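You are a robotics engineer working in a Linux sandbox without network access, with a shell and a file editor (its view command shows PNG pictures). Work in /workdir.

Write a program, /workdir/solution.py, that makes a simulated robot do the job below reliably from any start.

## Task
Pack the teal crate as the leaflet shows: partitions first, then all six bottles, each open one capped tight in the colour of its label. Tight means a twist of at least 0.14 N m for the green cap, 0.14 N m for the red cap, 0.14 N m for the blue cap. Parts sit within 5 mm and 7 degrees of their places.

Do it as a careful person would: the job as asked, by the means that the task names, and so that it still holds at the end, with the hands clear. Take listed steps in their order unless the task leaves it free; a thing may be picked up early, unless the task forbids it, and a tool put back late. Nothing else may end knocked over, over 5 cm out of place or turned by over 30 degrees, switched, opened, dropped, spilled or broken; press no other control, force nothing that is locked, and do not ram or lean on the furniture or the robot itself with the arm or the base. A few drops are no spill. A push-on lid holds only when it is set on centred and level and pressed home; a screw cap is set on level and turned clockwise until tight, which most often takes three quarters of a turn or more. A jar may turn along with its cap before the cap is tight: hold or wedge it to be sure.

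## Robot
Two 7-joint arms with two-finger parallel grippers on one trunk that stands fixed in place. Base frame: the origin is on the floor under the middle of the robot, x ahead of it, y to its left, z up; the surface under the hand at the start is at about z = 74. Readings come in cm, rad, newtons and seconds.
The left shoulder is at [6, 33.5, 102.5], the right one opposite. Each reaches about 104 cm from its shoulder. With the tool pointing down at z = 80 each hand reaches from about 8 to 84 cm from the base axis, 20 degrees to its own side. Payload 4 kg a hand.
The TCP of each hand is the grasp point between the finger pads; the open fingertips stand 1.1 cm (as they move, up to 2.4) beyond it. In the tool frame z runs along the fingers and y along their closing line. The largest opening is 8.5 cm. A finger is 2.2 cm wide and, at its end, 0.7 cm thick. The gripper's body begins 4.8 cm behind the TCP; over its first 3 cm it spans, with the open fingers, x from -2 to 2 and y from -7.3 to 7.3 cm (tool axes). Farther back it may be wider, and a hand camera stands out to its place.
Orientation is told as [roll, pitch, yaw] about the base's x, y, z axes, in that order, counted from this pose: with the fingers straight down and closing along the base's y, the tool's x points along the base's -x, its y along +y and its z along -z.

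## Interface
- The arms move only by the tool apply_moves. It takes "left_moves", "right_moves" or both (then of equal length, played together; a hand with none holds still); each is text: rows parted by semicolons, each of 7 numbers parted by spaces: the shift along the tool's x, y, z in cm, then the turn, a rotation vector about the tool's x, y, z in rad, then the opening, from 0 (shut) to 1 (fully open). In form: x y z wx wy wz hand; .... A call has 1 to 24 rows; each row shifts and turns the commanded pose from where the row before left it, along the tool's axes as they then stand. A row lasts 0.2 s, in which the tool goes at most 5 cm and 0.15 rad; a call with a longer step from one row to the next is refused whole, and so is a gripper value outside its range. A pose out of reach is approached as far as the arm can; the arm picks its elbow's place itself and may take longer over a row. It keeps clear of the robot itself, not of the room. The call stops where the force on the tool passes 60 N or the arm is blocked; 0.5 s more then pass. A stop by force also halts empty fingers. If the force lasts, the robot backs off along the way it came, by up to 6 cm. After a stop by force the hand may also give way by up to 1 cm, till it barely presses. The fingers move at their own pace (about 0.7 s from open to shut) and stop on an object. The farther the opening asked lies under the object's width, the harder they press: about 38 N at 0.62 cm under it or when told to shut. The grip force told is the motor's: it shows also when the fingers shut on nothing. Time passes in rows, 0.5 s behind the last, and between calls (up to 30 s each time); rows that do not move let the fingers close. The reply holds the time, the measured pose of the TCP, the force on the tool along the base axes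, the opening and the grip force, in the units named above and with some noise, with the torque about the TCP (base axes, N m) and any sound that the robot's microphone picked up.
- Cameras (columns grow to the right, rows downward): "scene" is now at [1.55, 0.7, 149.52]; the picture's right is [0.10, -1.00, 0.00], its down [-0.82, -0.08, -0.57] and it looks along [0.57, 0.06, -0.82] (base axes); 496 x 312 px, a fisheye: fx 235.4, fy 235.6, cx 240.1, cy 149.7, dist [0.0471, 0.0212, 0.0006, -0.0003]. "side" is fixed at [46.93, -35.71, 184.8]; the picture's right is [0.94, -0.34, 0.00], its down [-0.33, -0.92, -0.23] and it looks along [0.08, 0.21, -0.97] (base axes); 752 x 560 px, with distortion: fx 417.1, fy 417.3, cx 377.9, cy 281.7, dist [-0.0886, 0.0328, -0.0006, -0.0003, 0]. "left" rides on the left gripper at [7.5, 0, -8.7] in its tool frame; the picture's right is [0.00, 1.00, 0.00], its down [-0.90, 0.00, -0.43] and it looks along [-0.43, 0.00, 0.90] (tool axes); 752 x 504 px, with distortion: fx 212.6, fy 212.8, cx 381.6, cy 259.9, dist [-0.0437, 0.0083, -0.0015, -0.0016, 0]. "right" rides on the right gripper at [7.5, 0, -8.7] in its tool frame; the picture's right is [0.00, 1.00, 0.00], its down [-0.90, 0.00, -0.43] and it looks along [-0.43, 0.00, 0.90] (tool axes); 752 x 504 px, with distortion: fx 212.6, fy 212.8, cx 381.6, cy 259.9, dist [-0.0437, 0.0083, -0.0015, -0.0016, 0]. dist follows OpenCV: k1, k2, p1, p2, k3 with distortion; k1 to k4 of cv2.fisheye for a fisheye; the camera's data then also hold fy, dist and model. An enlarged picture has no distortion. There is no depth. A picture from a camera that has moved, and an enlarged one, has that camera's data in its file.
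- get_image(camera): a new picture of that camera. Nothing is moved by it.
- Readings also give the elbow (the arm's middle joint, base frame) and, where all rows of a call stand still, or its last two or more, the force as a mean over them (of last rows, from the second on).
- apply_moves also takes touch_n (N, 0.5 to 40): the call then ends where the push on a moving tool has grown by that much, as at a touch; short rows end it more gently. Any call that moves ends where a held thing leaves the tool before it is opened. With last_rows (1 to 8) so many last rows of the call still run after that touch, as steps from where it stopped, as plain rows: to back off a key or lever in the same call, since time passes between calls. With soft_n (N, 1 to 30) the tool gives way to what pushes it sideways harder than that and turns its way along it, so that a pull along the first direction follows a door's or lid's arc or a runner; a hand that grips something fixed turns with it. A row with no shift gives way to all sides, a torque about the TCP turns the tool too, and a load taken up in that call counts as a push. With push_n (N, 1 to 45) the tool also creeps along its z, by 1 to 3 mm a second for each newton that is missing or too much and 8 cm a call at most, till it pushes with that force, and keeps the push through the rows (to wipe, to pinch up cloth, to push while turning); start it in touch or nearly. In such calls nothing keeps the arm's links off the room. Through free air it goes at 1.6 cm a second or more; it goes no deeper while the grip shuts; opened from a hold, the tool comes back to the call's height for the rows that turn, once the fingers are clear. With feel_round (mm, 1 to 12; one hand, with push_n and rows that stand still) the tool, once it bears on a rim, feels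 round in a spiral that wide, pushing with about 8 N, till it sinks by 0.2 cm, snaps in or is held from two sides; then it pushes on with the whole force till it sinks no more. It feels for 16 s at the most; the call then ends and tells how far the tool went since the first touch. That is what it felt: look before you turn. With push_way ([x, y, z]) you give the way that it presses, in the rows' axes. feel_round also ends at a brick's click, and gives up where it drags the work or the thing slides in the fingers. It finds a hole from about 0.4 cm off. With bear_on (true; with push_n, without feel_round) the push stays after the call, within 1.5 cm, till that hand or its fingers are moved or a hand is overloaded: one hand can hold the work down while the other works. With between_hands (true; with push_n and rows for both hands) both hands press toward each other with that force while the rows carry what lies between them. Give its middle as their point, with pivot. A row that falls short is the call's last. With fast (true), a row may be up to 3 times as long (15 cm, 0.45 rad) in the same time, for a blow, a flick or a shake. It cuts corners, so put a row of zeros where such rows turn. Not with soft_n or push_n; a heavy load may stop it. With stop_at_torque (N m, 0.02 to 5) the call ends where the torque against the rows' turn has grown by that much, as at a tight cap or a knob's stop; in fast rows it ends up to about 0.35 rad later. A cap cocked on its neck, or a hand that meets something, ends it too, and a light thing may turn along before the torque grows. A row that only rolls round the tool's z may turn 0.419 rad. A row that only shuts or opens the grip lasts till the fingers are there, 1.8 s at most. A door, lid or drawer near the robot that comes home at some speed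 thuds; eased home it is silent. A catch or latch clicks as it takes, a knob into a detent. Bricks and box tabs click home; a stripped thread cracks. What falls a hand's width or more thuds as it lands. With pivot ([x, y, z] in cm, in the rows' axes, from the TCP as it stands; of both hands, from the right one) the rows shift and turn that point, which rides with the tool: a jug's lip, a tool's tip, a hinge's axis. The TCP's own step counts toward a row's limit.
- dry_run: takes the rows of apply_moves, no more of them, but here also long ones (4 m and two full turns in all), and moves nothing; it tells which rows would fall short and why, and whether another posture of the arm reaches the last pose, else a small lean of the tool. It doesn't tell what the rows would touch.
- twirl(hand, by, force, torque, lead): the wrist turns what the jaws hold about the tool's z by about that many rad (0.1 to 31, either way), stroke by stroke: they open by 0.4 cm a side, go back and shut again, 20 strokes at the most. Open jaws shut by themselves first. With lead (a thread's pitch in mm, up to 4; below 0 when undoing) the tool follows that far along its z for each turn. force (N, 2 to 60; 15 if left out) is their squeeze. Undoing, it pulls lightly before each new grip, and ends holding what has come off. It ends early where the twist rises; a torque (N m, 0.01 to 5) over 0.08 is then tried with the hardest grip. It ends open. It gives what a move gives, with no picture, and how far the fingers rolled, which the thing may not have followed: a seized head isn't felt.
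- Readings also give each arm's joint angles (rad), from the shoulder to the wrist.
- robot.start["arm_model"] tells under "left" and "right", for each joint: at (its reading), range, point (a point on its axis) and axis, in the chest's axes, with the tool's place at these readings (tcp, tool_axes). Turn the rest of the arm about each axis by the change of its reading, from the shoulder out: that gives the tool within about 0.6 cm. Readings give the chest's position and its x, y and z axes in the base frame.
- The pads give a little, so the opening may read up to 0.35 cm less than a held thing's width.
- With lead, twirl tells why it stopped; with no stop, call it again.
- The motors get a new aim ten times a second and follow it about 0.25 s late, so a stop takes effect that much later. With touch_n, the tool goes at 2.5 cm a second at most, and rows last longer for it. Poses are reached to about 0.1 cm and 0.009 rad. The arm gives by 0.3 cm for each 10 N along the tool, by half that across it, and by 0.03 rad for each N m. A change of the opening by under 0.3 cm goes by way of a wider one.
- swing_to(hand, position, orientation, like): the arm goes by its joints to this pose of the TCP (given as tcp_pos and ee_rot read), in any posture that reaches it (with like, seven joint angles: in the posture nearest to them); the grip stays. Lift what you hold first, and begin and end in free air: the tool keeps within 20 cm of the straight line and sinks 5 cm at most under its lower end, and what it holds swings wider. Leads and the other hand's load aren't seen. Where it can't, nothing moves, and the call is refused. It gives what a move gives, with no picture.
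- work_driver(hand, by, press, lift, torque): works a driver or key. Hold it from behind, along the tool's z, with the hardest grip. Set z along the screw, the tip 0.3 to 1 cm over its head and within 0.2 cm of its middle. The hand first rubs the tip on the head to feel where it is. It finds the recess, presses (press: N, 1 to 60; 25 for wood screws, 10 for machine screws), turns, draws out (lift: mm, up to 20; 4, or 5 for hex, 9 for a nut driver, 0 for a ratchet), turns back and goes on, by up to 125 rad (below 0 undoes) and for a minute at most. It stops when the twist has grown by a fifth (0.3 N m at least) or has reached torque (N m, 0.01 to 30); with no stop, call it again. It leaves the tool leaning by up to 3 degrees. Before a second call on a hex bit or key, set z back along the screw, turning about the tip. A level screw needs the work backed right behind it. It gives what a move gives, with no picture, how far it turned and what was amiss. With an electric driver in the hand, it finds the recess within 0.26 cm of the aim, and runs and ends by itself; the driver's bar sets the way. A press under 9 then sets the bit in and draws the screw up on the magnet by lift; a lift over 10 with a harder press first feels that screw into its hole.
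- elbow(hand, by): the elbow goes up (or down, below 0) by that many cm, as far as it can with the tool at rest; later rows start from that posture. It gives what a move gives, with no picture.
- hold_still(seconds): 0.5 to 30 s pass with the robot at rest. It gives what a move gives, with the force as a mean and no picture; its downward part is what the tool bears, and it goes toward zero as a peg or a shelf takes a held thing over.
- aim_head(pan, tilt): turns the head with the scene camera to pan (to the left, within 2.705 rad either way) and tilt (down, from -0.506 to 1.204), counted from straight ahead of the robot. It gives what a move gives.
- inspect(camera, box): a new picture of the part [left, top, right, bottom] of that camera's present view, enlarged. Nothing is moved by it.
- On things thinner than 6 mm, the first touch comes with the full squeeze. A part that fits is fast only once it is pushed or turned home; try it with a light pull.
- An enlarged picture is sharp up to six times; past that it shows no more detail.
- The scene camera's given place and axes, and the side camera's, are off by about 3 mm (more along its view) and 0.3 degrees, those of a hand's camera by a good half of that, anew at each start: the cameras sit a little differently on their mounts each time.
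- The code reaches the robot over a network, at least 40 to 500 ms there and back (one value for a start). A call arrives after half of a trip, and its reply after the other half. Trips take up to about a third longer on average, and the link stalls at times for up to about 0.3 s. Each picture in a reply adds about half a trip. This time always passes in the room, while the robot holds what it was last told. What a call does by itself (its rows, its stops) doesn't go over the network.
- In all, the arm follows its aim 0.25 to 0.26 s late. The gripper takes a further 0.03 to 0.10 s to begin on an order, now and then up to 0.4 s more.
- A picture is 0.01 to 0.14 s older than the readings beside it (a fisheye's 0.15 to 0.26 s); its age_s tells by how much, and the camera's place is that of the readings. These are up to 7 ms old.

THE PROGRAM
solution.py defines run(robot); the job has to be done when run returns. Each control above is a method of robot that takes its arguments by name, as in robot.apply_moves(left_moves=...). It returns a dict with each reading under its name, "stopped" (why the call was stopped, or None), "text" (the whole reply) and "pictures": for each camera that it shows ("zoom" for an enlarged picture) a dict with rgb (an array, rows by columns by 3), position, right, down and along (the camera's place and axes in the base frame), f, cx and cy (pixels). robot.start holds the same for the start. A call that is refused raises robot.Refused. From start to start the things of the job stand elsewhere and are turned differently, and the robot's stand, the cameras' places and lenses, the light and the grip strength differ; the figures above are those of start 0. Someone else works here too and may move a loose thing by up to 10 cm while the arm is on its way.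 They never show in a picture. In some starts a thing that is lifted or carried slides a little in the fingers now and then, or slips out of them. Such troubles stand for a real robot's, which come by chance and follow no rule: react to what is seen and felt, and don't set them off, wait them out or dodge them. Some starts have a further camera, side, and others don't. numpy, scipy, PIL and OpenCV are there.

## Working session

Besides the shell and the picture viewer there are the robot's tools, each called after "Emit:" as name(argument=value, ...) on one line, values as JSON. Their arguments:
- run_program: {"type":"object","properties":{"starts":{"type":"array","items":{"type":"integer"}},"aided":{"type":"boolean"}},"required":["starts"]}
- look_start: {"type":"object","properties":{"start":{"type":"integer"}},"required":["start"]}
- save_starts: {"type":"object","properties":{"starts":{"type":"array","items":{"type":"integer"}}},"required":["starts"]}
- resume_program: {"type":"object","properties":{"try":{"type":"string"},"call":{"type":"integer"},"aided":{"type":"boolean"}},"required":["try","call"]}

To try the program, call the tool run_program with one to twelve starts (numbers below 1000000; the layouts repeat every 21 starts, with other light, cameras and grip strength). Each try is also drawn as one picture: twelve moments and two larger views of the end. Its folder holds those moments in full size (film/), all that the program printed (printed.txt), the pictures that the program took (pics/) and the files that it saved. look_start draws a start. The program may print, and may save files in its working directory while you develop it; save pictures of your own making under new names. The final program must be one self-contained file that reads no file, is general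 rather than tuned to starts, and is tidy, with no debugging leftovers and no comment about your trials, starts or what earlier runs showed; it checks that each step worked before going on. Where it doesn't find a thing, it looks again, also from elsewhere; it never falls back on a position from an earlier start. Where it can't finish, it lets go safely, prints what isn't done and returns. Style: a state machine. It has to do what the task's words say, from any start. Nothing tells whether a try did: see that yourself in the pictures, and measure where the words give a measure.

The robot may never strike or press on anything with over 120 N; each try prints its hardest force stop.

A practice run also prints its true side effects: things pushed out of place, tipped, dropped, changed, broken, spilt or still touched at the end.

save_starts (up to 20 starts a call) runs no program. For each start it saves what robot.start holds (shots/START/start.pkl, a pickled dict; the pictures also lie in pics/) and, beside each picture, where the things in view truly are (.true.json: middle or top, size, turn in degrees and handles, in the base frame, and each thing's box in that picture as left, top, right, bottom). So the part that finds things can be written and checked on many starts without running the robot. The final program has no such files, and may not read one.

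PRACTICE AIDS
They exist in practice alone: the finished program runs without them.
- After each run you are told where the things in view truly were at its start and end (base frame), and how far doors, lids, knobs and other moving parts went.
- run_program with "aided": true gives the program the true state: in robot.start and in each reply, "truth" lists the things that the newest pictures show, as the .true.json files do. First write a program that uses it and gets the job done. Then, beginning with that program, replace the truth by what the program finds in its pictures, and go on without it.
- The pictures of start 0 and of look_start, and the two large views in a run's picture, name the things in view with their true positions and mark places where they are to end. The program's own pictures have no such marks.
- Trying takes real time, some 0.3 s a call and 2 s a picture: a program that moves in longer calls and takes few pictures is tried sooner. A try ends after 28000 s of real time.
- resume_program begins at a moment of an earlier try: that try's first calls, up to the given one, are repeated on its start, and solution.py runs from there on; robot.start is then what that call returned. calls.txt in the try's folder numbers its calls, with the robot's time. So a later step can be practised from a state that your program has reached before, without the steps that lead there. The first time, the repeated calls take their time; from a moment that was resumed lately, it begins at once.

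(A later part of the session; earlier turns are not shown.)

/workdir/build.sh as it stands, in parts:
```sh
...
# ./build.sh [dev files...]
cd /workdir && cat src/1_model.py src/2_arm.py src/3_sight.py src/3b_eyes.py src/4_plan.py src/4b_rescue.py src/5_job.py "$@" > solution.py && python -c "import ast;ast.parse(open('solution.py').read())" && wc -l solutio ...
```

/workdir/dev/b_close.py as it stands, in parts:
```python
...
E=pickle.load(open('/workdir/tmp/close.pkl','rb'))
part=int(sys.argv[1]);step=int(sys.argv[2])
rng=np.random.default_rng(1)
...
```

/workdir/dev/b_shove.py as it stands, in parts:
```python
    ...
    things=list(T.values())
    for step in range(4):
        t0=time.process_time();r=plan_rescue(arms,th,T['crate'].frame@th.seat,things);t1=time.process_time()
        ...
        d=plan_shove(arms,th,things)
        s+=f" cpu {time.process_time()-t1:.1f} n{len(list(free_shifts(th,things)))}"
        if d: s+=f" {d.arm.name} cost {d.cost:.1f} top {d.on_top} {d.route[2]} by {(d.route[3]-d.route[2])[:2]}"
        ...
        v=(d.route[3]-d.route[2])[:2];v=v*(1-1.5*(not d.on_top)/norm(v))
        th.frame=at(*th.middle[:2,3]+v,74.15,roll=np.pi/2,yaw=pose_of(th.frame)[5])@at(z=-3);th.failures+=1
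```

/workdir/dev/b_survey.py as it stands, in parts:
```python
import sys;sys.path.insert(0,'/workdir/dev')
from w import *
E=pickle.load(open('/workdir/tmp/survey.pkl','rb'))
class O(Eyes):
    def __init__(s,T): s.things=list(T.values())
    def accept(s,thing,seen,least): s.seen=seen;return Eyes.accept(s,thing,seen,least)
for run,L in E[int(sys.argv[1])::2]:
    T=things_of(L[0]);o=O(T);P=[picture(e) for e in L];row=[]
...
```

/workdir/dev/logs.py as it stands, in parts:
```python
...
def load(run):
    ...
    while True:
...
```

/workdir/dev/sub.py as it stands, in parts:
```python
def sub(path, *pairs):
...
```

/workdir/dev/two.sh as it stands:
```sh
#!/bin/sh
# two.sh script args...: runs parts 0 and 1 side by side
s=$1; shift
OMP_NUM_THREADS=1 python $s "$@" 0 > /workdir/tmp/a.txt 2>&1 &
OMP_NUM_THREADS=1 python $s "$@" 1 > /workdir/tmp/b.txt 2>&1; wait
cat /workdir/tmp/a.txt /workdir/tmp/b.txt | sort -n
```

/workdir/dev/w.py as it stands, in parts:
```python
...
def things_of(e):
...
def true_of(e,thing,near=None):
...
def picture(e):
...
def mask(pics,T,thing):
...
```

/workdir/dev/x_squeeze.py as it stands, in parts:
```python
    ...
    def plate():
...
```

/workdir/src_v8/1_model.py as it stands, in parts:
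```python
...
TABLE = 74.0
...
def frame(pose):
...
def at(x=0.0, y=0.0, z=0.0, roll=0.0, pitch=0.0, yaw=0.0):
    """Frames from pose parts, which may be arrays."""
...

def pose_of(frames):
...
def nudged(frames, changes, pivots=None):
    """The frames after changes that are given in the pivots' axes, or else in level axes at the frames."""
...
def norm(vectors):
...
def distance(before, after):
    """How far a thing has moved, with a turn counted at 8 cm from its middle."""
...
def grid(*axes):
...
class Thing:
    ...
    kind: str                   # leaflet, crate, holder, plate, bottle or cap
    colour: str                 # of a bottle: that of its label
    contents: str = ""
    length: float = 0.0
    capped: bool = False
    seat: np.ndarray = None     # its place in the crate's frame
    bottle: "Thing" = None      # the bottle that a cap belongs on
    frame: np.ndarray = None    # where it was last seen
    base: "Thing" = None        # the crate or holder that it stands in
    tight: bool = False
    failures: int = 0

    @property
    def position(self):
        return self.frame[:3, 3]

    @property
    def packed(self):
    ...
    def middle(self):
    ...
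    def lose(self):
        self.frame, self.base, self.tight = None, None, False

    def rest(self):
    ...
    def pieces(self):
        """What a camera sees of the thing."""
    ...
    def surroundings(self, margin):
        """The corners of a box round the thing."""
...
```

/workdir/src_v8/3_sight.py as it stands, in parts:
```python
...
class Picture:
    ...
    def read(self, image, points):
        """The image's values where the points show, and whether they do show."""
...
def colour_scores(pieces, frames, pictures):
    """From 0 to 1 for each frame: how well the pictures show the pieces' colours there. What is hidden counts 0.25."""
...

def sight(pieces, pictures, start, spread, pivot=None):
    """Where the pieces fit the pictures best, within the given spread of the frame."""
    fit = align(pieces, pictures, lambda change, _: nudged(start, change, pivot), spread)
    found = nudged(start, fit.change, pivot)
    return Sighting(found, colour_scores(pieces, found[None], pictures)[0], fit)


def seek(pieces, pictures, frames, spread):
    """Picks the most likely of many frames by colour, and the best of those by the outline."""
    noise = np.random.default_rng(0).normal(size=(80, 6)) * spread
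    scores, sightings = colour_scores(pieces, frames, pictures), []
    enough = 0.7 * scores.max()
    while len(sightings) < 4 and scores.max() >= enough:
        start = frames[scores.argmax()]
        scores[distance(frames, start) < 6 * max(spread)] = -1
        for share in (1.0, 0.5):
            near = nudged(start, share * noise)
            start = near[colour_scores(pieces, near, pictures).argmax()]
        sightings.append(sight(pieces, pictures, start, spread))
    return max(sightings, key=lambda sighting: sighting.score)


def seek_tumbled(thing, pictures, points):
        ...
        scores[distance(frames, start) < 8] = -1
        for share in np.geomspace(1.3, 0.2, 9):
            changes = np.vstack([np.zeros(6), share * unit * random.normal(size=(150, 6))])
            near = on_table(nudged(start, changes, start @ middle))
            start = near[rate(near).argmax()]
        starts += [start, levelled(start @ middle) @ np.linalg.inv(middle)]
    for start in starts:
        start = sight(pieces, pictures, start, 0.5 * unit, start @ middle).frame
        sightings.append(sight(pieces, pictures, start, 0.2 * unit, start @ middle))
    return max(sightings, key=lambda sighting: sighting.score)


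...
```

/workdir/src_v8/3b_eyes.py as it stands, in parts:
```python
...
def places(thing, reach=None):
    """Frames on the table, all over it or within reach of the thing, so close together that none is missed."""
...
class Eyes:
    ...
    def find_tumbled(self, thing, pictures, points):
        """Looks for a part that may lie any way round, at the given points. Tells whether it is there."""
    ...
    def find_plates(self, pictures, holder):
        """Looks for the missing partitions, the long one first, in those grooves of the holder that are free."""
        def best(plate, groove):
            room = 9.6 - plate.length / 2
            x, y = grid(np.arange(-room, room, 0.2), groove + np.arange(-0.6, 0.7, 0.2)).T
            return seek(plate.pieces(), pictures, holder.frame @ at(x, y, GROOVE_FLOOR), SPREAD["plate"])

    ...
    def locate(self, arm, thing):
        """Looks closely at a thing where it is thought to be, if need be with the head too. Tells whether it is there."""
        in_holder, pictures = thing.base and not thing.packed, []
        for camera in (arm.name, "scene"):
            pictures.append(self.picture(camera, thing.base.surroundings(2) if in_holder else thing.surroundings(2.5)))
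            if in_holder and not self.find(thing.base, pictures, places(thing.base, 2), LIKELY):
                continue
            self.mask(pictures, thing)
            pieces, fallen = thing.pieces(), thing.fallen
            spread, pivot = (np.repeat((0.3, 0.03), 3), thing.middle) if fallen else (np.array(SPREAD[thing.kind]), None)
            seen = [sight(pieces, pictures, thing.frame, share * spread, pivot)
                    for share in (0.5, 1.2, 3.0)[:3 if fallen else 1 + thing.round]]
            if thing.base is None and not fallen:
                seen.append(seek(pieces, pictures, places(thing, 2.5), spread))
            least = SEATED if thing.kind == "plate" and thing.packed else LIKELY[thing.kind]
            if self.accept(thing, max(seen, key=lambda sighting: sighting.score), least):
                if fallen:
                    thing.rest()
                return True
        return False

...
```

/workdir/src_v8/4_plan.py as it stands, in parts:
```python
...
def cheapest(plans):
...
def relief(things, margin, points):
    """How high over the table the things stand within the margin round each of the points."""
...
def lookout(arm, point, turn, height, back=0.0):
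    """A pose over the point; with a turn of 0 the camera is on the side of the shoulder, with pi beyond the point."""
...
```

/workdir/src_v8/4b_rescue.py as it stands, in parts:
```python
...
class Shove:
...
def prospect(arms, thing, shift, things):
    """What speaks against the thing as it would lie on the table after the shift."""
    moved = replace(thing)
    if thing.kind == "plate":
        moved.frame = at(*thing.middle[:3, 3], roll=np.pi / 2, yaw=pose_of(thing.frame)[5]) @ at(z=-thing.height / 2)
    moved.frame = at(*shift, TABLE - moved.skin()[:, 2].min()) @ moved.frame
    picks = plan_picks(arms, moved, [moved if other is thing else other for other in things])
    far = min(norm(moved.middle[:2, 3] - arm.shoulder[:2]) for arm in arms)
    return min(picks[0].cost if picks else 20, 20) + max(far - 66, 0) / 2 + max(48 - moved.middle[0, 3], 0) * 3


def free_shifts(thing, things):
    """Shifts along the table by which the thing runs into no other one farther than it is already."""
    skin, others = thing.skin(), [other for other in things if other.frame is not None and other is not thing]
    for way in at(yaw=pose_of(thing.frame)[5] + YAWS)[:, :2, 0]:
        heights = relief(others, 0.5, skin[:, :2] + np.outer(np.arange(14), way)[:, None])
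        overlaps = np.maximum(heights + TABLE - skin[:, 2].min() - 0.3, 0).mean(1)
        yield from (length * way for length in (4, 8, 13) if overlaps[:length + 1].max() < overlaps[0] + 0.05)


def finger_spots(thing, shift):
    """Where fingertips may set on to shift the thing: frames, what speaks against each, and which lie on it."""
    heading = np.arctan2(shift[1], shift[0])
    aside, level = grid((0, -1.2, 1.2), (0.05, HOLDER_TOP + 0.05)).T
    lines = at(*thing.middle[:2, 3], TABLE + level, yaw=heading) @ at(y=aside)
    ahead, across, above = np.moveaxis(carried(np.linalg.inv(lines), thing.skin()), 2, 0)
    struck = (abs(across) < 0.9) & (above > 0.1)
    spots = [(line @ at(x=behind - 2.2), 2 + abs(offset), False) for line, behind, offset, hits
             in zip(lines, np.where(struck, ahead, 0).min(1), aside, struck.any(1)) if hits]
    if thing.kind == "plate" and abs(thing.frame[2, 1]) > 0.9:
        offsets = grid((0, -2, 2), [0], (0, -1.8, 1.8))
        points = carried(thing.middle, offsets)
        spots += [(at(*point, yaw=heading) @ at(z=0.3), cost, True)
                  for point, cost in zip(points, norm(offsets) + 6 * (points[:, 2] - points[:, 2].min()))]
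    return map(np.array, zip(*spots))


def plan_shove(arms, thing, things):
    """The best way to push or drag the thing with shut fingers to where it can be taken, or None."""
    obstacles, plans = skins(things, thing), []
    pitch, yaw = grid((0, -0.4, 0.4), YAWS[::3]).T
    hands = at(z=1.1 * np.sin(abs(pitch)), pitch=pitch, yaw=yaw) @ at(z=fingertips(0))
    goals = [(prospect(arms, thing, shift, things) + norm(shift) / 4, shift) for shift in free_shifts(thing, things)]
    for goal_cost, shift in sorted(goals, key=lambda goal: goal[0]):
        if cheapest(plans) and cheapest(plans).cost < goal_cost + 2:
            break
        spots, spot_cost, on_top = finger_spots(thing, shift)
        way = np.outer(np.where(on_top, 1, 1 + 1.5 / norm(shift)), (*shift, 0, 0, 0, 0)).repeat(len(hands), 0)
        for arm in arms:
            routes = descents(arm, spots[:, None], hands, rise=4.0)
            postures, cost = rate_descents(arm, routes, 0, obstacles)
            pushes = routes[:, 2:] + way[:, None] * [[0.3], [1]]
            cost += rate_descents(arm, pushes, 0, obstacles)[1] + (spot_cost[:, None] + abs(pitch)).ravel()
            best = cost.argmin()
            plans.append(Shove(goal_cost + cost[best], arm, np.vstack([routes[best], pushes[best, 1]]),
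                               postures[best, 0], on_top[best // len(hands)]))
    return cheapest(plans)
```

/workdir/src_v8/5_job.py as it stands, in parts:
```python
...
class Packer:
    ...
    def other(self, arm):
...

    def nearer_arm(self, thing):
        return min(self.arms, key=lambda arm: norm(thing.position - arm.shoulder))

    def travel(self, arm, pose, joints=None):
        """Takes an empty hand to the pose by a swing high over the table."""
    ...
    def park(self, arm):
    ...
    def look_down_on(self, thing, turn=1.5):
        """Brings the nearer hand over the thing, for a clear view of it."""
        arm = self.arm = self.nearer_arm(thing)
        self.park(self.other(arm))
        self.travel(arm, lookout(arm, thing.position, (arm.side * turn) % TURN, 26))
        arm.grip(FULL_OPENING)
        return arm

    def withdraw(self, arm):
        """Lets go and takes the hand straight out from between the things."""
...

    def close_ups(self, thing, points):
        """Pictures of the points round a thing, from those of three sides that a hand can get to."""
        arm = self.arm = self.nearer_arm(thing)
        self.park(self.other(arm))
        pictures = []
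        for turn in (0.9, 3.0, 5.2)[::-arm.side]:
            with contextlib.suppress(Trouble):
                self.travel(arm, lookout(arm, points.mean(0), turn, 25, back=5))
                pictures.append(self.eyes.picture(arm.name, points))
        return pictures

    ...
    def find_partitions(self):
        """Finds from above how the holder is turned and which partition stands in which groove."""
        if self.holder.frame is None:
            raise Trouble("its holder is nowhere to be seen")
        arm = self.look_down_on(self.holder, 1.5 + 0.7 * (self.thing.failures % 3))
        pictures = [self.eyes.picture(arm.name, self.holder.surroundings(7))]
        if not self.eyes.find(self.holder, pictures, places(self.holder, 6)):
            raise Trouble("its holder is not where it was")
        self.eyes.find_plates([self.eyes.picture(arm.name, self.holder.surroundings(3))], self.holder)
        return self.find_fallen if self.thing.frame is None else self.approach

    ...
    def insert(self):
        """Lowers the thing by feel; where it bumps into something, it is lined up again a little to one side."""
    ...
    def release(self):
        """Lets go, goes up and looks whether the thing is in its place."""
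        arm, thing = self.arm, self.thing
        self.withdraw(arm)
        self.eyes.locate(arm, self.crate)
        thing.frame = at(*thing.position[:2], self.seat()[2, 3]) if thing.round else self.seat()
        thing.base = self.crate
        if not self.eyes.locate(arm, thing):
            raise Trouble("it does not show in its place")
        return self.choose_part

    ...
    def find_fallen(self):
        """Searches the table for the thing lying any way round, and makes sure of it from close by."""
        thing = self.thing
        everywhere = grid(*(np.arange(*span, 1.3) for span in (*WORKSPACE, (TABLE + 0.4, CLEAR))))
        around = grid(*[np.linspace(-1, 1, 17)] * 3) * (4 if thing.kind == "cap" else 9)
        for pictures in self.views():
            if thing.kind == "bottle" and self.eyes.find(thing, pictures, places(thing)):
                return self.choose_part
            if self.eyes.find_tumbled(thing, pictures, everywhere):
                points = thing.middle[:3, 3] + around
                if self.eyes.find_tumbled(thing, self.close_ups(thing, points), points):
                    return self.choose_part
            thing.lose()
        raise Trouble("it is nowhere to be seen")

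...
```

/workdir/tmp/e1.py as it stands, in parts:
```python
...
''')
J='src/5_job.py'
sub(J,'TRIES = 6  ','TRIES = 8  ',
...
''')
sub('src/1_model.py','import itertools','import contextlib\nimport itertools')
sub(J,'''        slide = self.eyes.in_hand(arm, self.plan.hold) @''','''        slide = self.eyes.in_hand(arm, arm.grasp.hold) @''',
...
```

```bash
cd /workdir && cat > dev/t7.py <<'EOF'
import sys;sys.path.insert(0,'/workdir/dev')
from w import *
E=pickle.load(open('/workdir/tmp/crate.pkl','rb'));e=E[76]
T=things_of(e);th=T['crate'];F=true_of(e,th);P=[picture(e)];mask(P,T,th);pieces=th.pieces();spread=np.array(SPREAD['crate'])
frames=places(th,2.5)
noise = np.random.default_rng(0).normal(size=(80, 6)) * spread
scores = colour_scores(pieces, frames, P);enough=0.7*scores.max();print(np.sort(scores)[-6:], pose_of(F))
while scores.max()>=enough:
    start = frames[scores.argmax()]
    scores[distance(frames, start) < 6 * max(spread)] = -1
    for share in (1.0, 0.5):
        near = nudged(start, share * noise)
        start = near[colour_scores(pieces, near, P).argmax()]
        print(' ',pose_of(start),colour_scores(pieces,start[None],P))
    for s in (0.4,1,2):
        r=sight(pieces,P,start,s*spread);print(s,pose_of(r.frame),r.colour,r.fit.quality)
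EOF
python dev/t7.py
```

```text
[0.67 0.67 0.67 0.69 0.69 0.7 ] [55.7  3.5 74.   0.   0.  -3. ]
  [55.8   1.43 74.    0.    0.   -3.03] [0.77]
  [55.83  1.75 74.    0.    0.   -3.01] [0.78]
0.4 [55.9   1.78 74.    0.    0.   -3.01] 0.7897600813123404 0.19509107019092242
1 [55.8   2.49 74.    0.    0.   -3.01] 0.7826924419402354 0.21354431371653373
2 [55.68  3.45 74.    0.    0.   -3.01] 0.9264581419673401 0.5475662509593611
  [58.04  1.85 74.    0.    0.    3.01] [0.71]
  [58.01  1.89 74.    0.    0.    3.02] [0.7]
0.4 [58.24  2.14 74.    0.    0.    3.03] 0.6866233753452986 0.055833066701887285
1 [57.57  2.68 74.    0.    0.    3.08] 0.692896174557852 0.07165822527957146
2 [57.2   3.66 74.    0.    0.   -3.01] 0.7732592738432258 0.2697806589522923
  [56.47  2.58 74.    0.    0.    2.83] [0.68]
  [56.49  1.84 74.    0.    0.    2.82] [0.7]
0.4 [56.19  1.99 74.    0.    0.    2.83] 0.6597808683968012 0.049972510533325534
1 [55.66  2.48 74.    0.    0.    2.86] 0.610663103443575 0.06659070254390222
2 [56.32  3.09 74.    0.    0.    3.14] 0.7160275983677522 0.07960168927609923
  [56.68  2.45 74.    0.    0.   -2.87] [0.75]
  [56.28  2.25 74.    0.    0.   -2.87] [0.77]
0.4 [56.01  2.6  74.    0.    0.   -2.87] 0.7063610524653507 0.11814313673055983
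1 [55.71  3.14 74.    0.    0.   -2.97] 0.7591897598724718 0.1935164303103816
2 [55.68  3.45 74.    0.    0.   -3.01] 0.9245194852754217 0.5345466208670775
  [55.12  2.68 74.    0.    0.    2.99] [0.7]
  [55.11  2.87 74.    0.    0.    2.98] [0.71]
0.4 [55.31  3.35 74.    0.    0.    3.01] 0.6728064224037912 0.07427998253429702
1 [55.59  2.85 74.    0.    0.   -3.1 ] 0.699152566783363 0.12321240599470203
2 [55.68  3.45 74.    0.    0.   -3.01] 0.9247217915319863 0.5435805588780188
  [54.97  2.2  74.    0.    0.   -2.57] [0.67]
  [55.31  1.6  74.    0.    0.   -2.56] [0.68]
0.4 [55.57  1.83 74.    0.    0.   -2.57] 0.6457185485755448 0.05314871503663198
1 [56.15  2.1  74.    0.    0.   -2.6 ] 0.6664869147524491 0.06917389436043116
2 [55.68  3.1  74.    0.    0.   -2.71] 0.6980427634733436 0.07889885299008229
  [57.96  3.85 74.    0.    0.   -3.01] [0.74]
  [57.53  3.71 74.    0.    0.   -3.01] [0.77]
0.4 [57.4   3.68 74.    0.    0.   -3.01] 0.7669223515905965 0.23793560517432763
1 [57.19  3.66 74.    0.    0.   -3.01] 0.7718845030493142 0.2751825219856876
2 [55.68  3.45 74.    0.    0.   -3.01] 0.9274854985419201 0.547214987531519
  [56.82  3.68 74.    0.    0.    2.53] [0.62]
  [56.88  3.86 74.    0.    0.    2.56] [0.63]
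0.4 [56.41  4.03 74.    0.    0.    2.57] 0.5884436733764 0.05291020515110819
1 [56.27  4.36 74.    0.    0.    2.66] 0.6177004723523819 0.049479497695846635
2 [56.94  5.59 74.    0.    0.    2.72] 0.5652714940303503 0.0624088485882959
  [56.92  1.45 74.    0.    0.   -2.27] [0.6]
  [57.26  1.67 74.    0.    0.   -2.29] [0.62]
0.4 [57.4   1.67 74.    0.    0.   -2.29] 0.6184793401677571 0.06918106356621075
1 [56.93  1.44 74.    0.    0.   -2.38] 0.6022168374652632 0.05851273762622262
2 [56.87  1.43 74.    0.    0.   -2.42] 0.6011510507810875 0.0544244366665672
  [56.23  5.22 74.    0.    0.   -2.54] [0.63]
  [55.95  5.2  74.    0.    0.   -2.53] [0.64]
0.4 [55.83  5.11 74.    0.    0.   -2.53] 0.6162527030036924 0.04857356489562401
1 [55.17  4.7  74.    0.    0.   -2.52] 0.5920932717327597 0.05898103355604011
2 [55.89  3.29 74.    0.    0.   -2.71] 0.6520586135167294 0.05818117623683197
  [55.42  6.83 74.    0.    0.    2.21] [0.59]
  [55.55  6.45 74.    0.    0.    2.19] [0.59]
0.4 [55.22  6.47 74.    0.    0.    2.17] 0.5835412489103722 0.038345897347813615
1 [55.39  5.97 74.    0.    0.    2.  ] 0.5267501579029038 0.0340779903952233
2 [55.29  6.26 74.    0.    0.    1.93] 0.5202734521248921 0.04046404313792614
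  [56.16  1.42 74.    0.    0.    2.29] [0.62]
  [56.17  1.48 74.    0.    0.    2.3 ] [0.63]
0.4 [56.01  1.25 74.    0.    0.    2.33] 0.6054368037774176 0.03804575438416355
1 [55.37  2.57 74.    0.    0.    2.29] 0.5036315030395546 0.07124726300852408
2 [56.52  3.61 74.    0.    0.    2.29] 0.566512352015968 0.03985996316785013
  [55.91  1.65 74.    0.    0.   -2.03] [0.61]
  [55.98  1.51 74.    0.    0.   -2.05] [0.62]
0.4 [56.2   1.37 74.    0.    0.   -2.06] 0.6077356365692981 0.05275267511624668
1 [56.62  2.   74.    0.    0.   -2.02] 0.5111783440398724 0.0616782974292523
2 [55.94 -0.67 74.    0.    0.   -2.11] 0.6691296611100295 0.05475714081221935
  [54.61  5.2  74.    0.    0.    2.81] [0.66]
  [54.82  4.94 74.    0.    0.    2.84] [0.65]
0.4 [55.13  4.99 74.    0.    0.    2.84] 0.6387537499537316 0.03990725200643974
1 [55.46  3.78 74.    0.    0.    2.92] 0.6529589230815585 0.05943890283104113
2 [55.43  3.27 74.    0.    0.    2.99] 0.6547378159392471 0.07391460985593268
  [53.97  7.69 74.    0.    0.    1.7 ] [0.6]
  [53.63  8.14 74.    0.    0.    1.71] [0.62]
0.4 [53.82  7.47 74.    0.    0.    1.71] 0.5998682943358745 0.09117029226083259
1 [54.29  7.08 74.    0.    0.    1.7 ] 0.5903284302890669 0.276913866897757
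2 [55.04  7.18 74.    0.    0.    1.7 ] 0.5959920494038544 0.2778771536005017
  [55.49  4.81 74.    0.    0.   -3.03] [0.63]
  [55.52  4.11 74.    0.    0.   -3.01] [0.7]
0.4 [55.68  3.45 74.    0.    0.   -3.01] 0.9274317429628811 0.5511055151947231
1 [55.68  3.45 74.    0.    0.   -3.01] 0.9274317429628811 0.5534268542857065
2 [55.68  3.45 74.    0.    0.   -3.01] 0.9274317429628811 0.5537309678050564
  [55.27  6.87 74.    0.    0.   -1.95] [0.57]
  [55.54  6.97 74.    0.    0.   -1.95] [0.57]
0.4 [55.7   6.86 74.    0.    0.   -1.94] 0.5675943971080994 0.04808665007302465
1 [55.72  7.23 74.    0.    0.   -1.93] 0.5367346059508722 0.044691175018310166
2 [54.76  6.48 74.    0.    0.   -1.63] 0.5516841413260556 0.05966505162460775
  [58.01  5.4  74.    0.    0.   -2.8 ] [0.61]
  [57.6   5.05 74.    0.    0.   -2.83] [0.63]
0.4 [57.67  4.9  74.    0.    0.   -2.84] 0.6273626173830166 0.04845688061248754
1 [58.5   3.84 74.    0.    0.   -3.01] 0.7257967558559778 0.22285123526210107
2 [56.96  3.63 74.    0.    0.   -3.01] 0.7927994003930507 0.2800181396656761
  [57.88  0.63 74.    0.    0.   -2.49] [0.62]
  [57.86  0.13 74.    0.    0.   -2.49] [0.64]
0.4 [57.75  0.45 74.    0.    0.   -2.45] 0.6286809045118149 0.055265556897871465
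1 [57.09  0.87 74.    0.    0.   -2.53] 0.6061449053962557 0.06244675661296385
2 [55.97  1.69 74.    0.    0.   -2.64] 0.6619603218799142 0.06402039695286768
  [57.97  0.85 74.    0.    0.    2.03] [0.62]
  [57.98  0.76 74.    0.    0.    1.99] [0.64]
0.4 [57.76  0.72 74.    0.    0.    1.98] 0.6448694345884389 0.09601203958524511
1 [58.09  0.47 74.    0.    0.    1.9 ] 0.6058625533419283 0.08655103154128375
2 [58.45  1.21 74.    0.    0.    1.7 ] 0.5842074690850978 0.1531303853128547
  [57.83  5.95 74.    0.    0.   -2.24] [0.52]
  [57.28  5.78 74.    0.    0.   -2.22] [0.53]
0.4 [57.36  5.73 74.    0.    0.   -2.24] 0.5094177041198378 0.034230511714235266
1 [57.82  6.79 74.    0.    0.   -2.18] 0.5173148306903254 0.03782686515060633
2 [57.86  6.74 74.    0.    0.   -2.18] 0.519272346433278 0.03559004355148433
  [56.86  7.54 74.    0.    0.   -1.72] [0.57]
  [56.55  7.64 74.    0.    0.   -1.7 ] [0.6]
0.4 [56.58  7.45 74.    0.    0.   -1.73] 0.5699094961267969 0.0418521843824901
1 [57.4   6.97 74.    0.    0.   -1.6 ] 0.5549481071899606 0.07202543426118345
2 [54.67  7.13 74.    0.    0.   -1.44] 0.5984732077622419 0.2809904634969974
  [57.21  0.42 74.    0.    0.   -1.7 ] [0.57]
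  [57.45 -0.01 74.    0.    0.   -1.7 ] [0.63]
0.4 [57.28  0.26 74.    0.    0.   -1.65] 0.5779315410589089 0.07270208459854256
1 [58.68 -0.16 74.    0.    0.   -1.55] 0.6260573256568831 0.12190733895835215
2 [58.95  0.7  74.    0.    0.   -1.56] 0.5531033302417784 0.08761011804027988
  [55.59  7.42 74.    0.    0.    1.96] [0.62]
  [55.48  7.73 74.    0.    0.    1.95] [0.63]
0.4 [55.81  7.44 74.    0.    0.    1.98] 0.622369580936761 0.05029950874084424
1 [55.25  7.02 74.    0.    0.    1.79] 0.577254551474943 0.07102081675099943
2 [54.8   6.87 74.    0.    0.    1.81] 0.5875448941397832 0.0798254175969576
```

```bash
cd /workdir && cat > tmp/e.py <<'EOF'
import sys;sys.path.insert(0,'/workdir/dev')
from sub import sub
sub('src/3_sight.py',
'''def sight(pieces, pictures, start, spread, pivot=None):''','''def surest(sightings):
    return max(sightings, key=lambda sighting: sighting.score)


def sight(pieces, pictures, start, spread, pivot=None):''',
'''        sightings.append(sight(pieces, pictures, start, spread))
    return max(sightings, key=lambda sighting: sighting.score)
''','''        sightings.append(sight(pieces, pictures, start, spread))
    return surest(sightings + [sight(pieces, pictures, surest(sightings).frame, 2.5 * np.array(spread))])
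''',
'''        sightings.append(sight(pieces, pictures, start, 0.2 * unit, start @ middle))
    return max(sightings, key=lambda sighting: sighting.score)
''','''        sightings.append(sight(pieces, pictures, start, 0.2 * unit, start @ middle))
    return surest(sightings)
''')
sub('src/3b_eyes.py','max(seen, key=lambda sighting: sighting.score), least)','surest(seen), least)')
EOF
python tmp/e.py; time sh dev/two.sh dev/b_crate.py; sed -i 's/part=int(sys.argv\[1\]);step=int(sys.argv\[2\])/part=int(sys.argv[-1]);step=2/' dev/b_close.py; ls tmp/*.pkl; cat dev/b_close2.py
```

```text
999 248 0.11632181457903558 48.176123266
999 252 0.11855819346774128 47.564767787
tmp/b_close0.pkl
tmp/b_close1.pkl
tmp/b_fallen_bottle0.pkl
tmp/b_fallen_bottle1.pkl
tmp/b_fallen_cap0.pkl
tmp/b_fallen_cap1.pkl
tmp/b_fallen_partition0.pkl
tmp/b_fallen_partition1.pkl
tmp/cal.pkl
tmp/close.pkl
tmp/crate.pkl
tmp/fallen.pkl
tmp/survey.pkl
import pickle,numpy as np,collections
R=sum([pickle.load(open(f'/workdir/tmp/b_close{p}.pkl','rb')) for p in (0,1)],[])
G=collections.defaultdict(list)
for r in R: G[(r[4][-3:],r[5],r[6])].append(r)
for k in sorted(G):
    g=G[k];good=[r for r in g if r[8]<0.4];bad=[r for r in g if r[8]>=0.4]
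    print(k,len(g),'right',sum(r[7] for r in good),'missed',sum(not r[7] for r in g),'WRONG',sum(r[7] for r in bad),'| good scores',np.round(np.percentile([r[9] for r in good],[0,5,50]),3) if good else '','err',np.round(np.percentile([r[8] for r in good],[50,95,100]),2) if good else '','bad',np.round(sorted([r[9] for r in bad])[-4:],3))
for r in R:
    if r[6]==0 and (not r[7] or r[8]>0.25): print(r[:5],np.round(r[7:],2))
real	0m49.975s
user	1m35.779s
sys	0m1.447s
```

```bash
cd /workdir && time sh dev/two.sh dev/b_survey.py
```

```text
9_start63 ket 37/ 9  fis 60/ 4  chi 50/ 4  vin 36/12  soy 47/ 4  coo 50/ 5  gre 74/ 5  red 71/11  blu 66/ 5 
9_start64 ket 28/ 8  fis 45/ 2  chi 31/ 2  vin 36/ 6  soy 41/ 3  coo 47/ 5  gre 61/ 3  red 62/ 3  blu 65/ 3 
9_start65 ket 43/23  fis 51/ 3  chi 41/ 3  vin 28/ 7  soy 45/ 4  coo 45/ 4  gre 63/ 3  red 54/ 3  blu 62/ 3 
9_start66 ket 50/ 9  fis 52/ 1  chi 33/ 1  vin 30/ 5  soy 35/ 3  coo 52/ 5  gre 63/ 0  red 76/ 1  blu 71/ 0 
9_start67 ket 40/10  fis 54/ 4  chi 44/ 3  vin 26/ 6  soy 35/ 3  coo 47/ 4  gre 60/ 2  red 53/ 2  blu 71/ 2 
9_start68 ket 35/ 5  fis 52/ 2  chi 25/ 2  vin 37/12  soy 37/ 3  coo 43/ 4  gre 80/ 4  red 57/ 7  blu 76/ 4 
9_start69 ket 32/ 9  fis 53/ 2  chi 36/ 4  vin 35/ 5  soy 44/ 4  coo 43/ 4  gre 84/ 3  red 76/ 3  blu 79/ 3 
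9_start70 ket 38/ 8  fis 55/ 1  chi 38/ 1  vin 33/ 5  soy 36/ 3  coo 45/ 5  gre 69/ 4  red 80/ 4  blu 85/ 4 
9_start71 ket 43/ 4  fis 44/ 2  chi 31/ 2  vin 25/ 8  soy 41/ 2  coo 44/ 4  gre 50/ 2  red 59/ 2  blu 72/ 2 
9_start72 ket 35/10  fis 48/ 1  chi 48/ 7  vin 36/ 6  soy 48/ 2  coo 41/19  gre 73/ 4  red 76/ 4  blu 81/ 4 
9_start73 ket 36/ 4  fis 51/ 4  chi 45/ 4  vin 32/ 6  soy 39/ 3  coo 44/ 4  gre 60/ 5  red 59/ 3  blu 78/ 5 
18_start0 ket 43/ 9  fis 57/ 5  chi 47/ 5  vin 35/11  soy 48/ 3  coo 43/ 4  gre 63/ 0  red 72/ 3  blu 65/ 0 
18_start1 ket 31/ 4  fis 49/ 0  chi 42/ 0  vin 33/ 9  soy 41/ 3  coo 47/ 5  gre 63/ 5  red 60/ 5  blu 66/ 5 
18_start3 ket 49/10  fis 49/ 2  chi 39/ 5  vin 25/ 4  soy 38/ 3  coo 46/ 4  gre 83/ 1  red 76/ 1  blu 74/ 1 
18_start4 ket 41/ 9  fis 51/ 4  chi 37/ 5  vin 25/ 5  soy 35/ 4  coo 47/ 4  gre 51/ 3  red 43/ 4  blu 61/ 3 
real	1m24.762s
user	2m32.810s
sys	0m1.587s
```

```bash
cd /workdir && cat > tmp/e.py <<'EOF'
import sys;sys.path.insert(0,'/workdir/dev')
from sub import sub
sub('src/3_sight.py',
'''        sightings.append(sight(pieces, pictures, start, 0.2 * unit, start @ middle))
''','''        seen = sight(pieces, pictures, start, 0.2 * unit, start @ middle)
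        seen.colour *= norm(points - (seen.frame @ middle)[:3, 3]).min() < 3
        sightings.append(seen)
''')
sub('src/1_model.py',
'''    base: "Thing" = None        # the crate or holder that it stands in
''','''    trace: np.ndarray = None    # where its middle was when it was lost
    base: "Thing" = None        # the crate or holder that it stands in
''',
'''        self.frame, self.base, self.tight = None, None, False
''','''        if self.frame is not None:
            self.trace = self.middle[:3, 3]
        self.frame, self.base, self.tight = None, None, False
''')
sub('src/3b_eyes.py',
'''            room = 9.6 - plate.length / 2
            x, y = grid(np.arange(-room, room, 0.2), groove + np.arange(-0.6, 0.7, 0.2)).T
''','''            x, y = grid(np.arange(-8.4, 8.5, 0.2), groove + np.arange(-0.6, 0.7, 0.2)).T
''',
'''            pictures.append(self.picture(camera, thing.base.surroundings(2) if in_holder else thing.surroundings(2.5)))
''','''            pictures.append(self.picture(camera, view))
''',
'''        in_holder, pictures = thing.base and not thing.packed, []
''','''        in_holder, pictures = thing.base and not thing.packed, []
        view = np.vstack([thing.base.surroundings(2), thing.surroundings(0.8)]) if in_holder else thing.surroundings(2.5)
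''')
sub('src/5_job.py',
'''        self.eyes.find_plates([self.eyes.picture(arm.name, self.holder.surroundings(3))], self.holder)
''','''        self.eyes.find_plates(pictures + [self.eyes.picture(arm.name, self.holder.surroundings(3))], self.holder)
''',
'''        """Searches the table for the thing lying any way round, and makes sure of it from close by."""
        thing = self.thing
''','''        """Searches the table for the thing lying any way round, and makes sure of it from close by.

        If it does not show from afar, the hands also look closely where it was lost, and into holder and crate.
        """
        thing = self.thing
        nooks = [] if thing.trace is None else [thing.trace]
        nooks += [other.position for other in (self.holder, self.crate) if other.frame is not None]
        nooks = [np.array([*nook[:2], TABLE + 3]) for nook in nooks]
''',
'''            if self.eyes.find_tumbled(thing, pictures, everywhere):
                points = thing.middle[:3, 3] + around
                if self.eyes.find_tumbled(thing, self.close_ups(thing, points), points):
                    return self.choose_part
            thing.lose()
        raise''','''            glimpses = [thing.middle[:3, 3]] if self.eyes.find_tumbled(thing, pictures, everywhere) else []
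            for spot in glimpses + nooks:
                if self.eyes.find_tumbled(thing, self.close_ups(spot + around), spot + around):
                    return self.choose_part
                thing.frame, nooks = None, []
        raise''',
'''    def close_ups(self, thing, points):
        """Pictures of the points round a thing, from those of three sides that a hand can get to."""
        arm = self.arm = self.nearer_arm(thing)
''','''    def close_ups(self, points):
        """Pictures of the points, from those of three sides that a hand can get to."""
        arm = self.arm = self.nearer_arm(points.mean(0))
''',
'''    def nearer_arm(self, thing):
        return min(self.arms, key=lambda arm: norm(thing.position - arm.shoulder))
''','''    def nearer_arm(self, point):
        return min(self.arms, key=lambda arm: norm(point - arm.shoulder))
''',
'''        arm = self.arm = self.nearer_arm(thing)
        self.park(self.other(arm))
        self.travel(arm, lookout(arm, thing.position,''','''        arm = self.arm = self.nearer_arm(thing.position)
        self.park(self.other(arm))
        self.travel(arm, lookout(arm, thing.position,''',
'''        self.withdraw(arm)
        thing.lose()
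        thing.failures += 1
        return self.find_fallen

    def lift_fallen''','''        self.withdraw(arm)
        thing.lose()
        thing.failures += 1
        return self.choose_part

    def lift_fallen''')
s=open('/workdir/src/4b_rescue.py').read()
a=s.index('def free_shifts');b=s.index('def finger_spots')
s=s[:a]+'''def rate_shifts(arms, thing, things):
    """Shifts along the table, and what speaks against each as the first leg of a way into the open."""
    skin, others = thing.skin(), [other for other in things if other.frame is not None and other is not thing]
    cells = grid(*[np.arange(-21, 22)] * 2) @ at(yaw=pose_of(thing.frame)[5])[:2, :2].T
    heights = relief(others, 0.5, skin[:, :2] + cells[:, None])
    overlaps = np.maximum(heights + TABLE - skin[:, 2].min() - 0.3, 0).mean(1).reshape(43, 43)
    nodes, shifts = grid(*[np.arange(0, 43, 3)] * 2), cells.reshape(43, 43, 2)[::3, ::3].reshape(-1, 2)
    legs, here = nodes - nodes[:, None], len(nodes) // 2
    passed = np.int32(np.rint(nodes[:, None, None] + np.linspace(0, 1, 14)[:, None] * legs[:, :, None]))
    along = overlaps[passed[..., 0], passed[..., 1]]
    cost = np.where(norm(legs) < 14, 4 + norm(legs) / 4 + 40 * (along.max(2) - along[..., 0]), np.inf)
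    onward, prospects = dijkstra(cost), np.full(len(nodes), np.inf)
    for goal in np.argsort(onward[here])[1:]:
        if onward[here, goal] < (onward[here] + prospects).min() + 4:
            prospects[goal] = prospect(arms, thing, shifts[goal], things)
    return np.delete(shifts, here, 0), np.delete(cost[here] + (onward + prospects).min(1), here)


'''+s[b:]
open('/workdir/src/4b_rescue.py','w').write(s)
sub('src/4b_rescue.py',
'''    struck = (abs(across) < 0.9) & (above > 0.1)
    spots = [(line @ at(x=behind - 2.2), 2 + abs(offset), False) for line, behind, offset, hits
             in zip(lines, np.where(struck, ahead, 0).min(1), aside, struck.any(1)) if hits]
    if thing.kind == "plate" and abs(thing.frame[2, 1]) > 0.9:
''','''    behind = np.where((abs(across) < 1.3) & (above > -0.1), ahead, 0).min(1) - 2.2
    struck = ((abs(across) < 0.55) & (above > 0.15)).any(1)
    spots = [(lines[index] @ at(x=behind[index]), 2 + abs(aside[index]), False) for index in np.flatnonzero(struck)]
    if thing.kind == "plate" and abs(thing.frame[2, 1]) > 0.85:
''',
'''    goals = [(prospect(arms, thing, shift, things) + norm(shift) / 4, shift) for shift in free_shifts(thing, things)]
    for goal_cost, shift in sorted(goals, key=lambda goal: goal[0]):
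        if cheapest(plans) and cheapest(plans).cost < goal_cost + 2:
            break
''','''    shifts, shift_costs = rate_shifts(arms, thing, things)
    shift_costs += np.random.default_rng(thing.failures).uniform(0, thing.failures / 2, len(shifts))
    for shift, shift_cost in zip(shifts[np.argsort(shift_costs)], np.sort(shift_costs)):
        if shift_cost + 2 > min([60] + [plan.cost for plan in plans]):
            break
''','Shove(goal_cost + cost[best]','Shove(shift_cost + cost[best]')
EOF
python tmp/e.py; sed -i 's/ n{len(list(free_shifts(th,things)))}//; s/range(4)/range(5)/' dev/b_shove.py; sed -i "s/^cases=\[/cases=[('027_start170',-1),('027_start176',-1),('027_start172',-1),/" dev/b_shove.py;  time sh dev/two.sh dev/b_shove.py
```

```text
170-01.0 [76.83 14.36 75.16] tilt 77 yaw 80 rescue None cpu 6.4 left cost 31.9 top True [78.02 14.87 77.7   0.   -0.4   5.33] by [-0.5  -2.96]
170-01.1 [76.33 11.41 74.15] tilt 90 yaw 80 rescue None cpu 6.6 left cost 30.7 top True [75.78 12.18 77.11  0.   -0.4   5.33] by [ 2.96 -0.5 ]
170-01.2 [79.29 10.9  74.15] tilt 90 yaw 80 rescue None cpu 4.8 left cost 31.1 top True [78.74 11.67 77.11 -0.   -0.4   5.33] by [-0.5  -2.96]
170-01.3 [78.78  7.95 74.15] tilt 90 yaw 80 rescue None cpu 3.5 left cost 31.6 top True [78.24  8.71 77.11  0.   -0.4   5.33] by [0.5  2.96]
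170-01.4 [79.29 10.9  74.15] tilt 90 yaw 80 rescue None cpu 5.0 left cost 31.2 top True [78.74 11.67 77.11 -0.   -0.4   5.33] by [-0.5  -2.96]
172-01.0 [65.54 22.49 75.45] tilt 115 yaw 112 rescue None cpu 14.3 left cost 15.1 top True [64.03 21.89 77.4   0.    0.    0.38] by [ 1.12 -2.78]
172-01.1 [66.66 19.71 74.15] tilt 90 yaw 112 rescue 13.4
176-01.0 [70.08 14.65 78.22] tilt 30 yaw 176 rescue 18.4
170039.0 [74.77 10.68 75.83] tilt 106 yaw -124 rescue None cpu 5.5 left cost 27.0 top True [76.44 10.91 78.07 -0.   -0.4   0.43] by [ 4.26 11.61]
170039.1 [79.03 22.3  74.15] tilt 90 yaw -124 rescue 19.0
170046.0 [75.95 10.49 75.74] tilt 106 yaw 60 rescue None cpu 3.9 left cost 26.4 top True [77.89 12.1  78.01 -0.   -0.4   5.3 ] by [1.85 9.3 ]
170046.1 [77.8  19.79 74.15] tilt 90 yaw 60 rescue 17.0
170054.0 [75.22  7.45 74.99] tilt 92 yaw -112 rescue None cpu 6.8 left cost 27.8 top True [77.08  9.35 77.69  0.    0.4   2.21] by [ 1.81 12.24]
170054.1 [77.02 19.69 74.15] tilt 90 yaw -112 rescue 18.2
170080.0 [74.98  7.04 74.96] tilt 94 yaw -111 rescue None cpu 7.6 left cost 25.6 top True [74.6   7.9  77.92  0.   -0.4   5.12] by [3.89 1.7 ]
170080.1 [78.87  8.74 74.15] tilt 90 yaw -111 rescue None cpu 7.1 left cost 24.9 top True [78.49  9.6  77.11  0.    0.4   1.98] by [-3.89 -1.7 ]
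170080.2 [74.98  7.04 74.15] tilt 90 yaw -111 rescue None cpu 7.2 left cost 25.4 top True [74.6   7.9  77.11  0.    0.4   1.98] by [3.89 1.7 ]
170080.3 [78.87  8.74 74.15] tilt 90 yaw -111 rescue None cpu 7.0 left cost 25.4 top True [78.49  9.6  77.11  0.    0.4   1.98] by [-3.89 -1.7 ]
170080.4 [74.98  7.04 74.15] tilt 90 yaw -111 rescue None cpu 7.0 left cost 25.5 top True [74.6   7.9  77.11  0.    0.4   1.98] by [3.89 1.7 ]
172070.0 [68.9  27.69 76.15] tilt 90 yaw 100 rescue None cpu 19.1 left cost 16.4 top True [68.9  27.69 78.87  0.    0.    3.63] by [-1.96 -6.42]
172070.1 [66.94 21.28 74.15] tilt 90 yaw 100 rescue 13.4
176071.0 [76.28 25.85 76.15] tilt 90 yaw 53 rescue 17.9
176102.0 [77.94 24.51 75.79] tilt 116 yaw -127 rescue None cpu 8.5 left cost 18.5 top True [78.62 22.74 77.94 -0.   -0.4   0.92] by [-3.64 -4.77]
176102.1 [74.3  19.74 74.15] tilt 90 yaw -127 rescue 16.5
176123.0 [79.4  21.5  74.15] tilt 90 yaw 68 rescue None cpu 3.8 left cost 21.7 top True [79.03 22.36 77.11  0.   -0.4   5.12] by [-1.12 -2.78]
176123.1 [78.28 18.71 74.15] tilt 90 yaw 68 rescue 20.1
real	1m22.517s
user	2m27.600s
sys	0m1.404s
```

```bash
cd /workdir && cat > tmp/e.py <<'EOF'
import sys;sys.path.insert(0,'/workdir/dev')
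from sub import sub
sub('src/4b_rescue.py','min(picks[0].cost if picks else 20, 20)','min(picks[0].cost if picks else 40, 40)')
EOF
python tmp/e.py;  time sh dev/two.sh dev/b_shove.py
```

```text
170-01.0 [76.83 14.36 75.16] tilt 77 yaw 80 rescue None cpu 8.6 left cost 33.9 top True [78.02 14.87 77.7   0.   -0.4   5.33] by [1.01 5.91]
170-01.1 [77.84 20.28 74.15] tilt 90 yaw 80 rescue None cpu 8.8 left cost 24.5 top True [79.06 19.22 77.11 -0.   -0.4   0.94] by [-1.44  9.38]
170-01.2 [76.4  29.66 74.15] tilt 90 yaw 80 rescue 14.2
172-01.0 [65.54 22.49 75.45] tilt 115 yaw 112 rescue None cpu 12.4 left cost 15.1 top True [64.03 21.89 77.4   0.    0.    0.38] by [ 1.12 -2.78]
172-01.1 [66.66 19.71 74.15] tilt 90 yaw 112 rescue 13.4
176-01.0 [70.08 14.65 78.22] tilt 30 yaw 176 rescue 18.4
170039.0 [74.77 10.68 75.83] tilt 106 yaw -124 rescue None cpu 5.5 left cost 27.0 top True [76.44 10.91 78.07 -0.   -0.4   0.43] by [ 4.26 11.61]
170039.1 [79.03 22.3  74.15] tilt 90 yaw -124 rescue 19.0
170046.0 [75.95 10.49 75.74] tilt 106 yaw 60 rescue None cpu 4.6 left cost 26.4 top True [77.89 12.1  78.01 -0.   -0.4   5.3 ] by [1.85 9.3 ]
170046.1 [77.8  19.79 74.15] tilt 90 yaw 60 rescue 17.0
170054.0 [75.22  7.45 74.99] tilt 92 yaw -112 rescue None cpu 10.0 left cost 27.8 top True [77.08  9.35 77.69  0.    0.4   2.21] by [ 1.81 12.24]
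170054.1 [77.02 19.69 74.15] tilt 90 yaw -112 rescue 18.2
170080.0 [74.98  7.04 74.96] tilt 94 yaw -111 rescue None cpu 7.5 left cost 25.6 top True [74.6   7.9  77.92  0.   -0.4   5.12] by [3.89 1.7 ]
170080.1 [78.87  8.74 74.15] tilt 90 yaw -111 rescue None cpu 6.5 left cost 24.9 top True [78.49  9.6  77.11  0.    0.4   1.98] by [-3.89 -1.7 ]
170080.2 [74.98  7.04 74.15] tilt 90 yaw -111 rescue None cpu 6.6 left cost 25.4 top True [74.6   7.9  77.11  0.    0.4   1.98] by [3.89 1.7 ]
170080.3 [78.87  8.74 74.15] tilt 90 yaw -111 rescue None cpu 7.2 left cost 25.4 top True [78.49  9.6  77.11  0.    0.4   1.98] by [-3.89 -1.7 ]
170080.4 [74.98  7.04 74.15] tilt 90 yaw -111 rescue None cpu 8.9 left cost 25.5 top True [74.6   7.9  77.11  0.    0.4   1.98] by [3.89 1.7 ]
172070.0 [68.9  27.69 76.15] tilt 90 yaw 100 rescue None cpu 25.2 left cost 16.4 top True [68.9  27.69 78.87  0.    0.    3.63] by [-1.96 -6.42]
172070.1 [66.94 21.28 74.15] tilt 90 yaw 100 rescue 13.4
176071.0 [76.28 25.85 76.15] tilt 90 yaw 53 rescue 17.9
176102.0 [77.94 24.51 75.79] tilt 116 yaw -127 rescue None cpu 11.0 left cost 18.5 top True [78.62 22.74 77.94 -0.   -0.4   0.92] by [-3.64 -4.77]
176102.1 [74.3  19.74 74.15] tilt 90 yaw -127 rescue 16.5
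176123.0 [79.4  21.5  74.15] tilt 90 yaw 68 rescue None cpu 4.7 left cost 21.7 top True [79.03 22.36 77.11  0.   -0.4   5.12] by [-1.12 -2.78]
176123.1 [78.28 18.71 74.15] tilt 90 yaw 68 rescue 20.1
real	1m34.032s
user	2m36.553s
sys	0m1.242s
```

```bash
cd /workdir && cat > tmp/e.py <<'EOF'
import sys;sys.path.insert(0,'/workdir/dev')
from sub import sub
sub('src/1_model.py',
'''    trace: np.ndarray = None    # where its middle was when it was lost
''','''    traces: tuple = ()          # where on the table it was, each time it was lost from sight
''','''            self.trace = self.middle[:3, 3]
''','''            self.traces += (self.position[:2] if self.seat is None else self.middle[:2, 3],)
'''.replace("self.position[:2] if self.seat is None else ",""))
sub('src/5_job.py',
'''        nooks = [] if thing.trace is None else [thing.trace]
        nooks += [other.position for other in (self.holder, self.crate) if other.frame is not None]
        nooks = [np.array([*nook[:2], TABLE + 3]) for nook in nooks]
''','''        nooks = [other.position[:2] for other in (self.holder, self.crate) if other.frame is not None]
        nooks = [np.append(nook, TABLE + 3) for nook in (*thing.traces[-1:], *nooks)]
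''')
sub('src/4b_rescue.py',
'''    onward, prospects = dijkstra(cost), np.full(len(nodes), np.inf)
''','''    for trace in thing.traces:
        cost += 8 * (norm(thing.middle[:2, 3] + shifts - trace) < 2.5)
    onward, prospects = dijkstra(cost), np.full(len(nodes), np.inf)
''','''the first leg of a way into the open."""''','''the first leg of a way to a new, open spot."""''')
sub('dev/b_shove.py',"        th.frame=at(*th.middle","        th.traces+=(th.middle[:2,3],)\n        th.frame=at(*th.middle")
EOF
python tmp/e.py;  time sh dev/two.sh dev/b_shove.py | grep 1700
```

```text
170039.0 [74.77 10.68 75.83] tilt 106 yaw -124 rescue None cpu 6.5 left cost 27.0 top True [76.44 10.91 78.07 -0.   -0.4   0.43] by [ 4.26 11.61]
170039.1 [79.03 22.3  74.15] tilt 90 yaw -124 rescue 19.0
170046.0 [75.95 10.49 75.74] tilt 106 yaw 60 rescue None cpu 5.3 left cost 26.4 top True [77.89 12.1  78.01 -0.   -0.4   5.3 ] by [1.85 9.3 ]
170046.1 [77.8  19.79 74.15] tilt 90 yaw 60 rescue 17.0
170054.0 [75.22  7.45 74.99] tilt 92 yaw -112 rescue None cpu 9.9 left cost 27.8 top True [77.08  9.35 77.69  0.    0.4   2.21] by [ 1.81 12.24]
170054.1 [77.02 19.69 74.15] tilt 90 yaw -112 rescue 18.2
170080.0 [74.98  7.04 74.96] tilt 94 yaw -111 rescue None cpu 8.7 left cost 25.6 top True [74.6   7.9  77.92  0.   -0.4   5.12] by [3.89 1.7 ]
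170080.1 [78.87  8.74 74.15] tilt 90 yaw -111 rescue None cpu 9.0 left cost 28.7 top True [79.67  8.42 77.11  0.    0.4   2.77] by [-3.39  7.78]
170080.2 [75.48 16.51 74.15] tilt 90 yaw -111 rescue None cpu 9.7 left cost 24.4 top True [76.27 16.2  77.11  0.    0.4   2.77] by [3.29 8.38]
170080.3 [78.76 24.89 74.15] tilt 90 yaw -111 rescue 19.0
real	1m32.436s
user	2m45.705s
sys	0m1.252s
```

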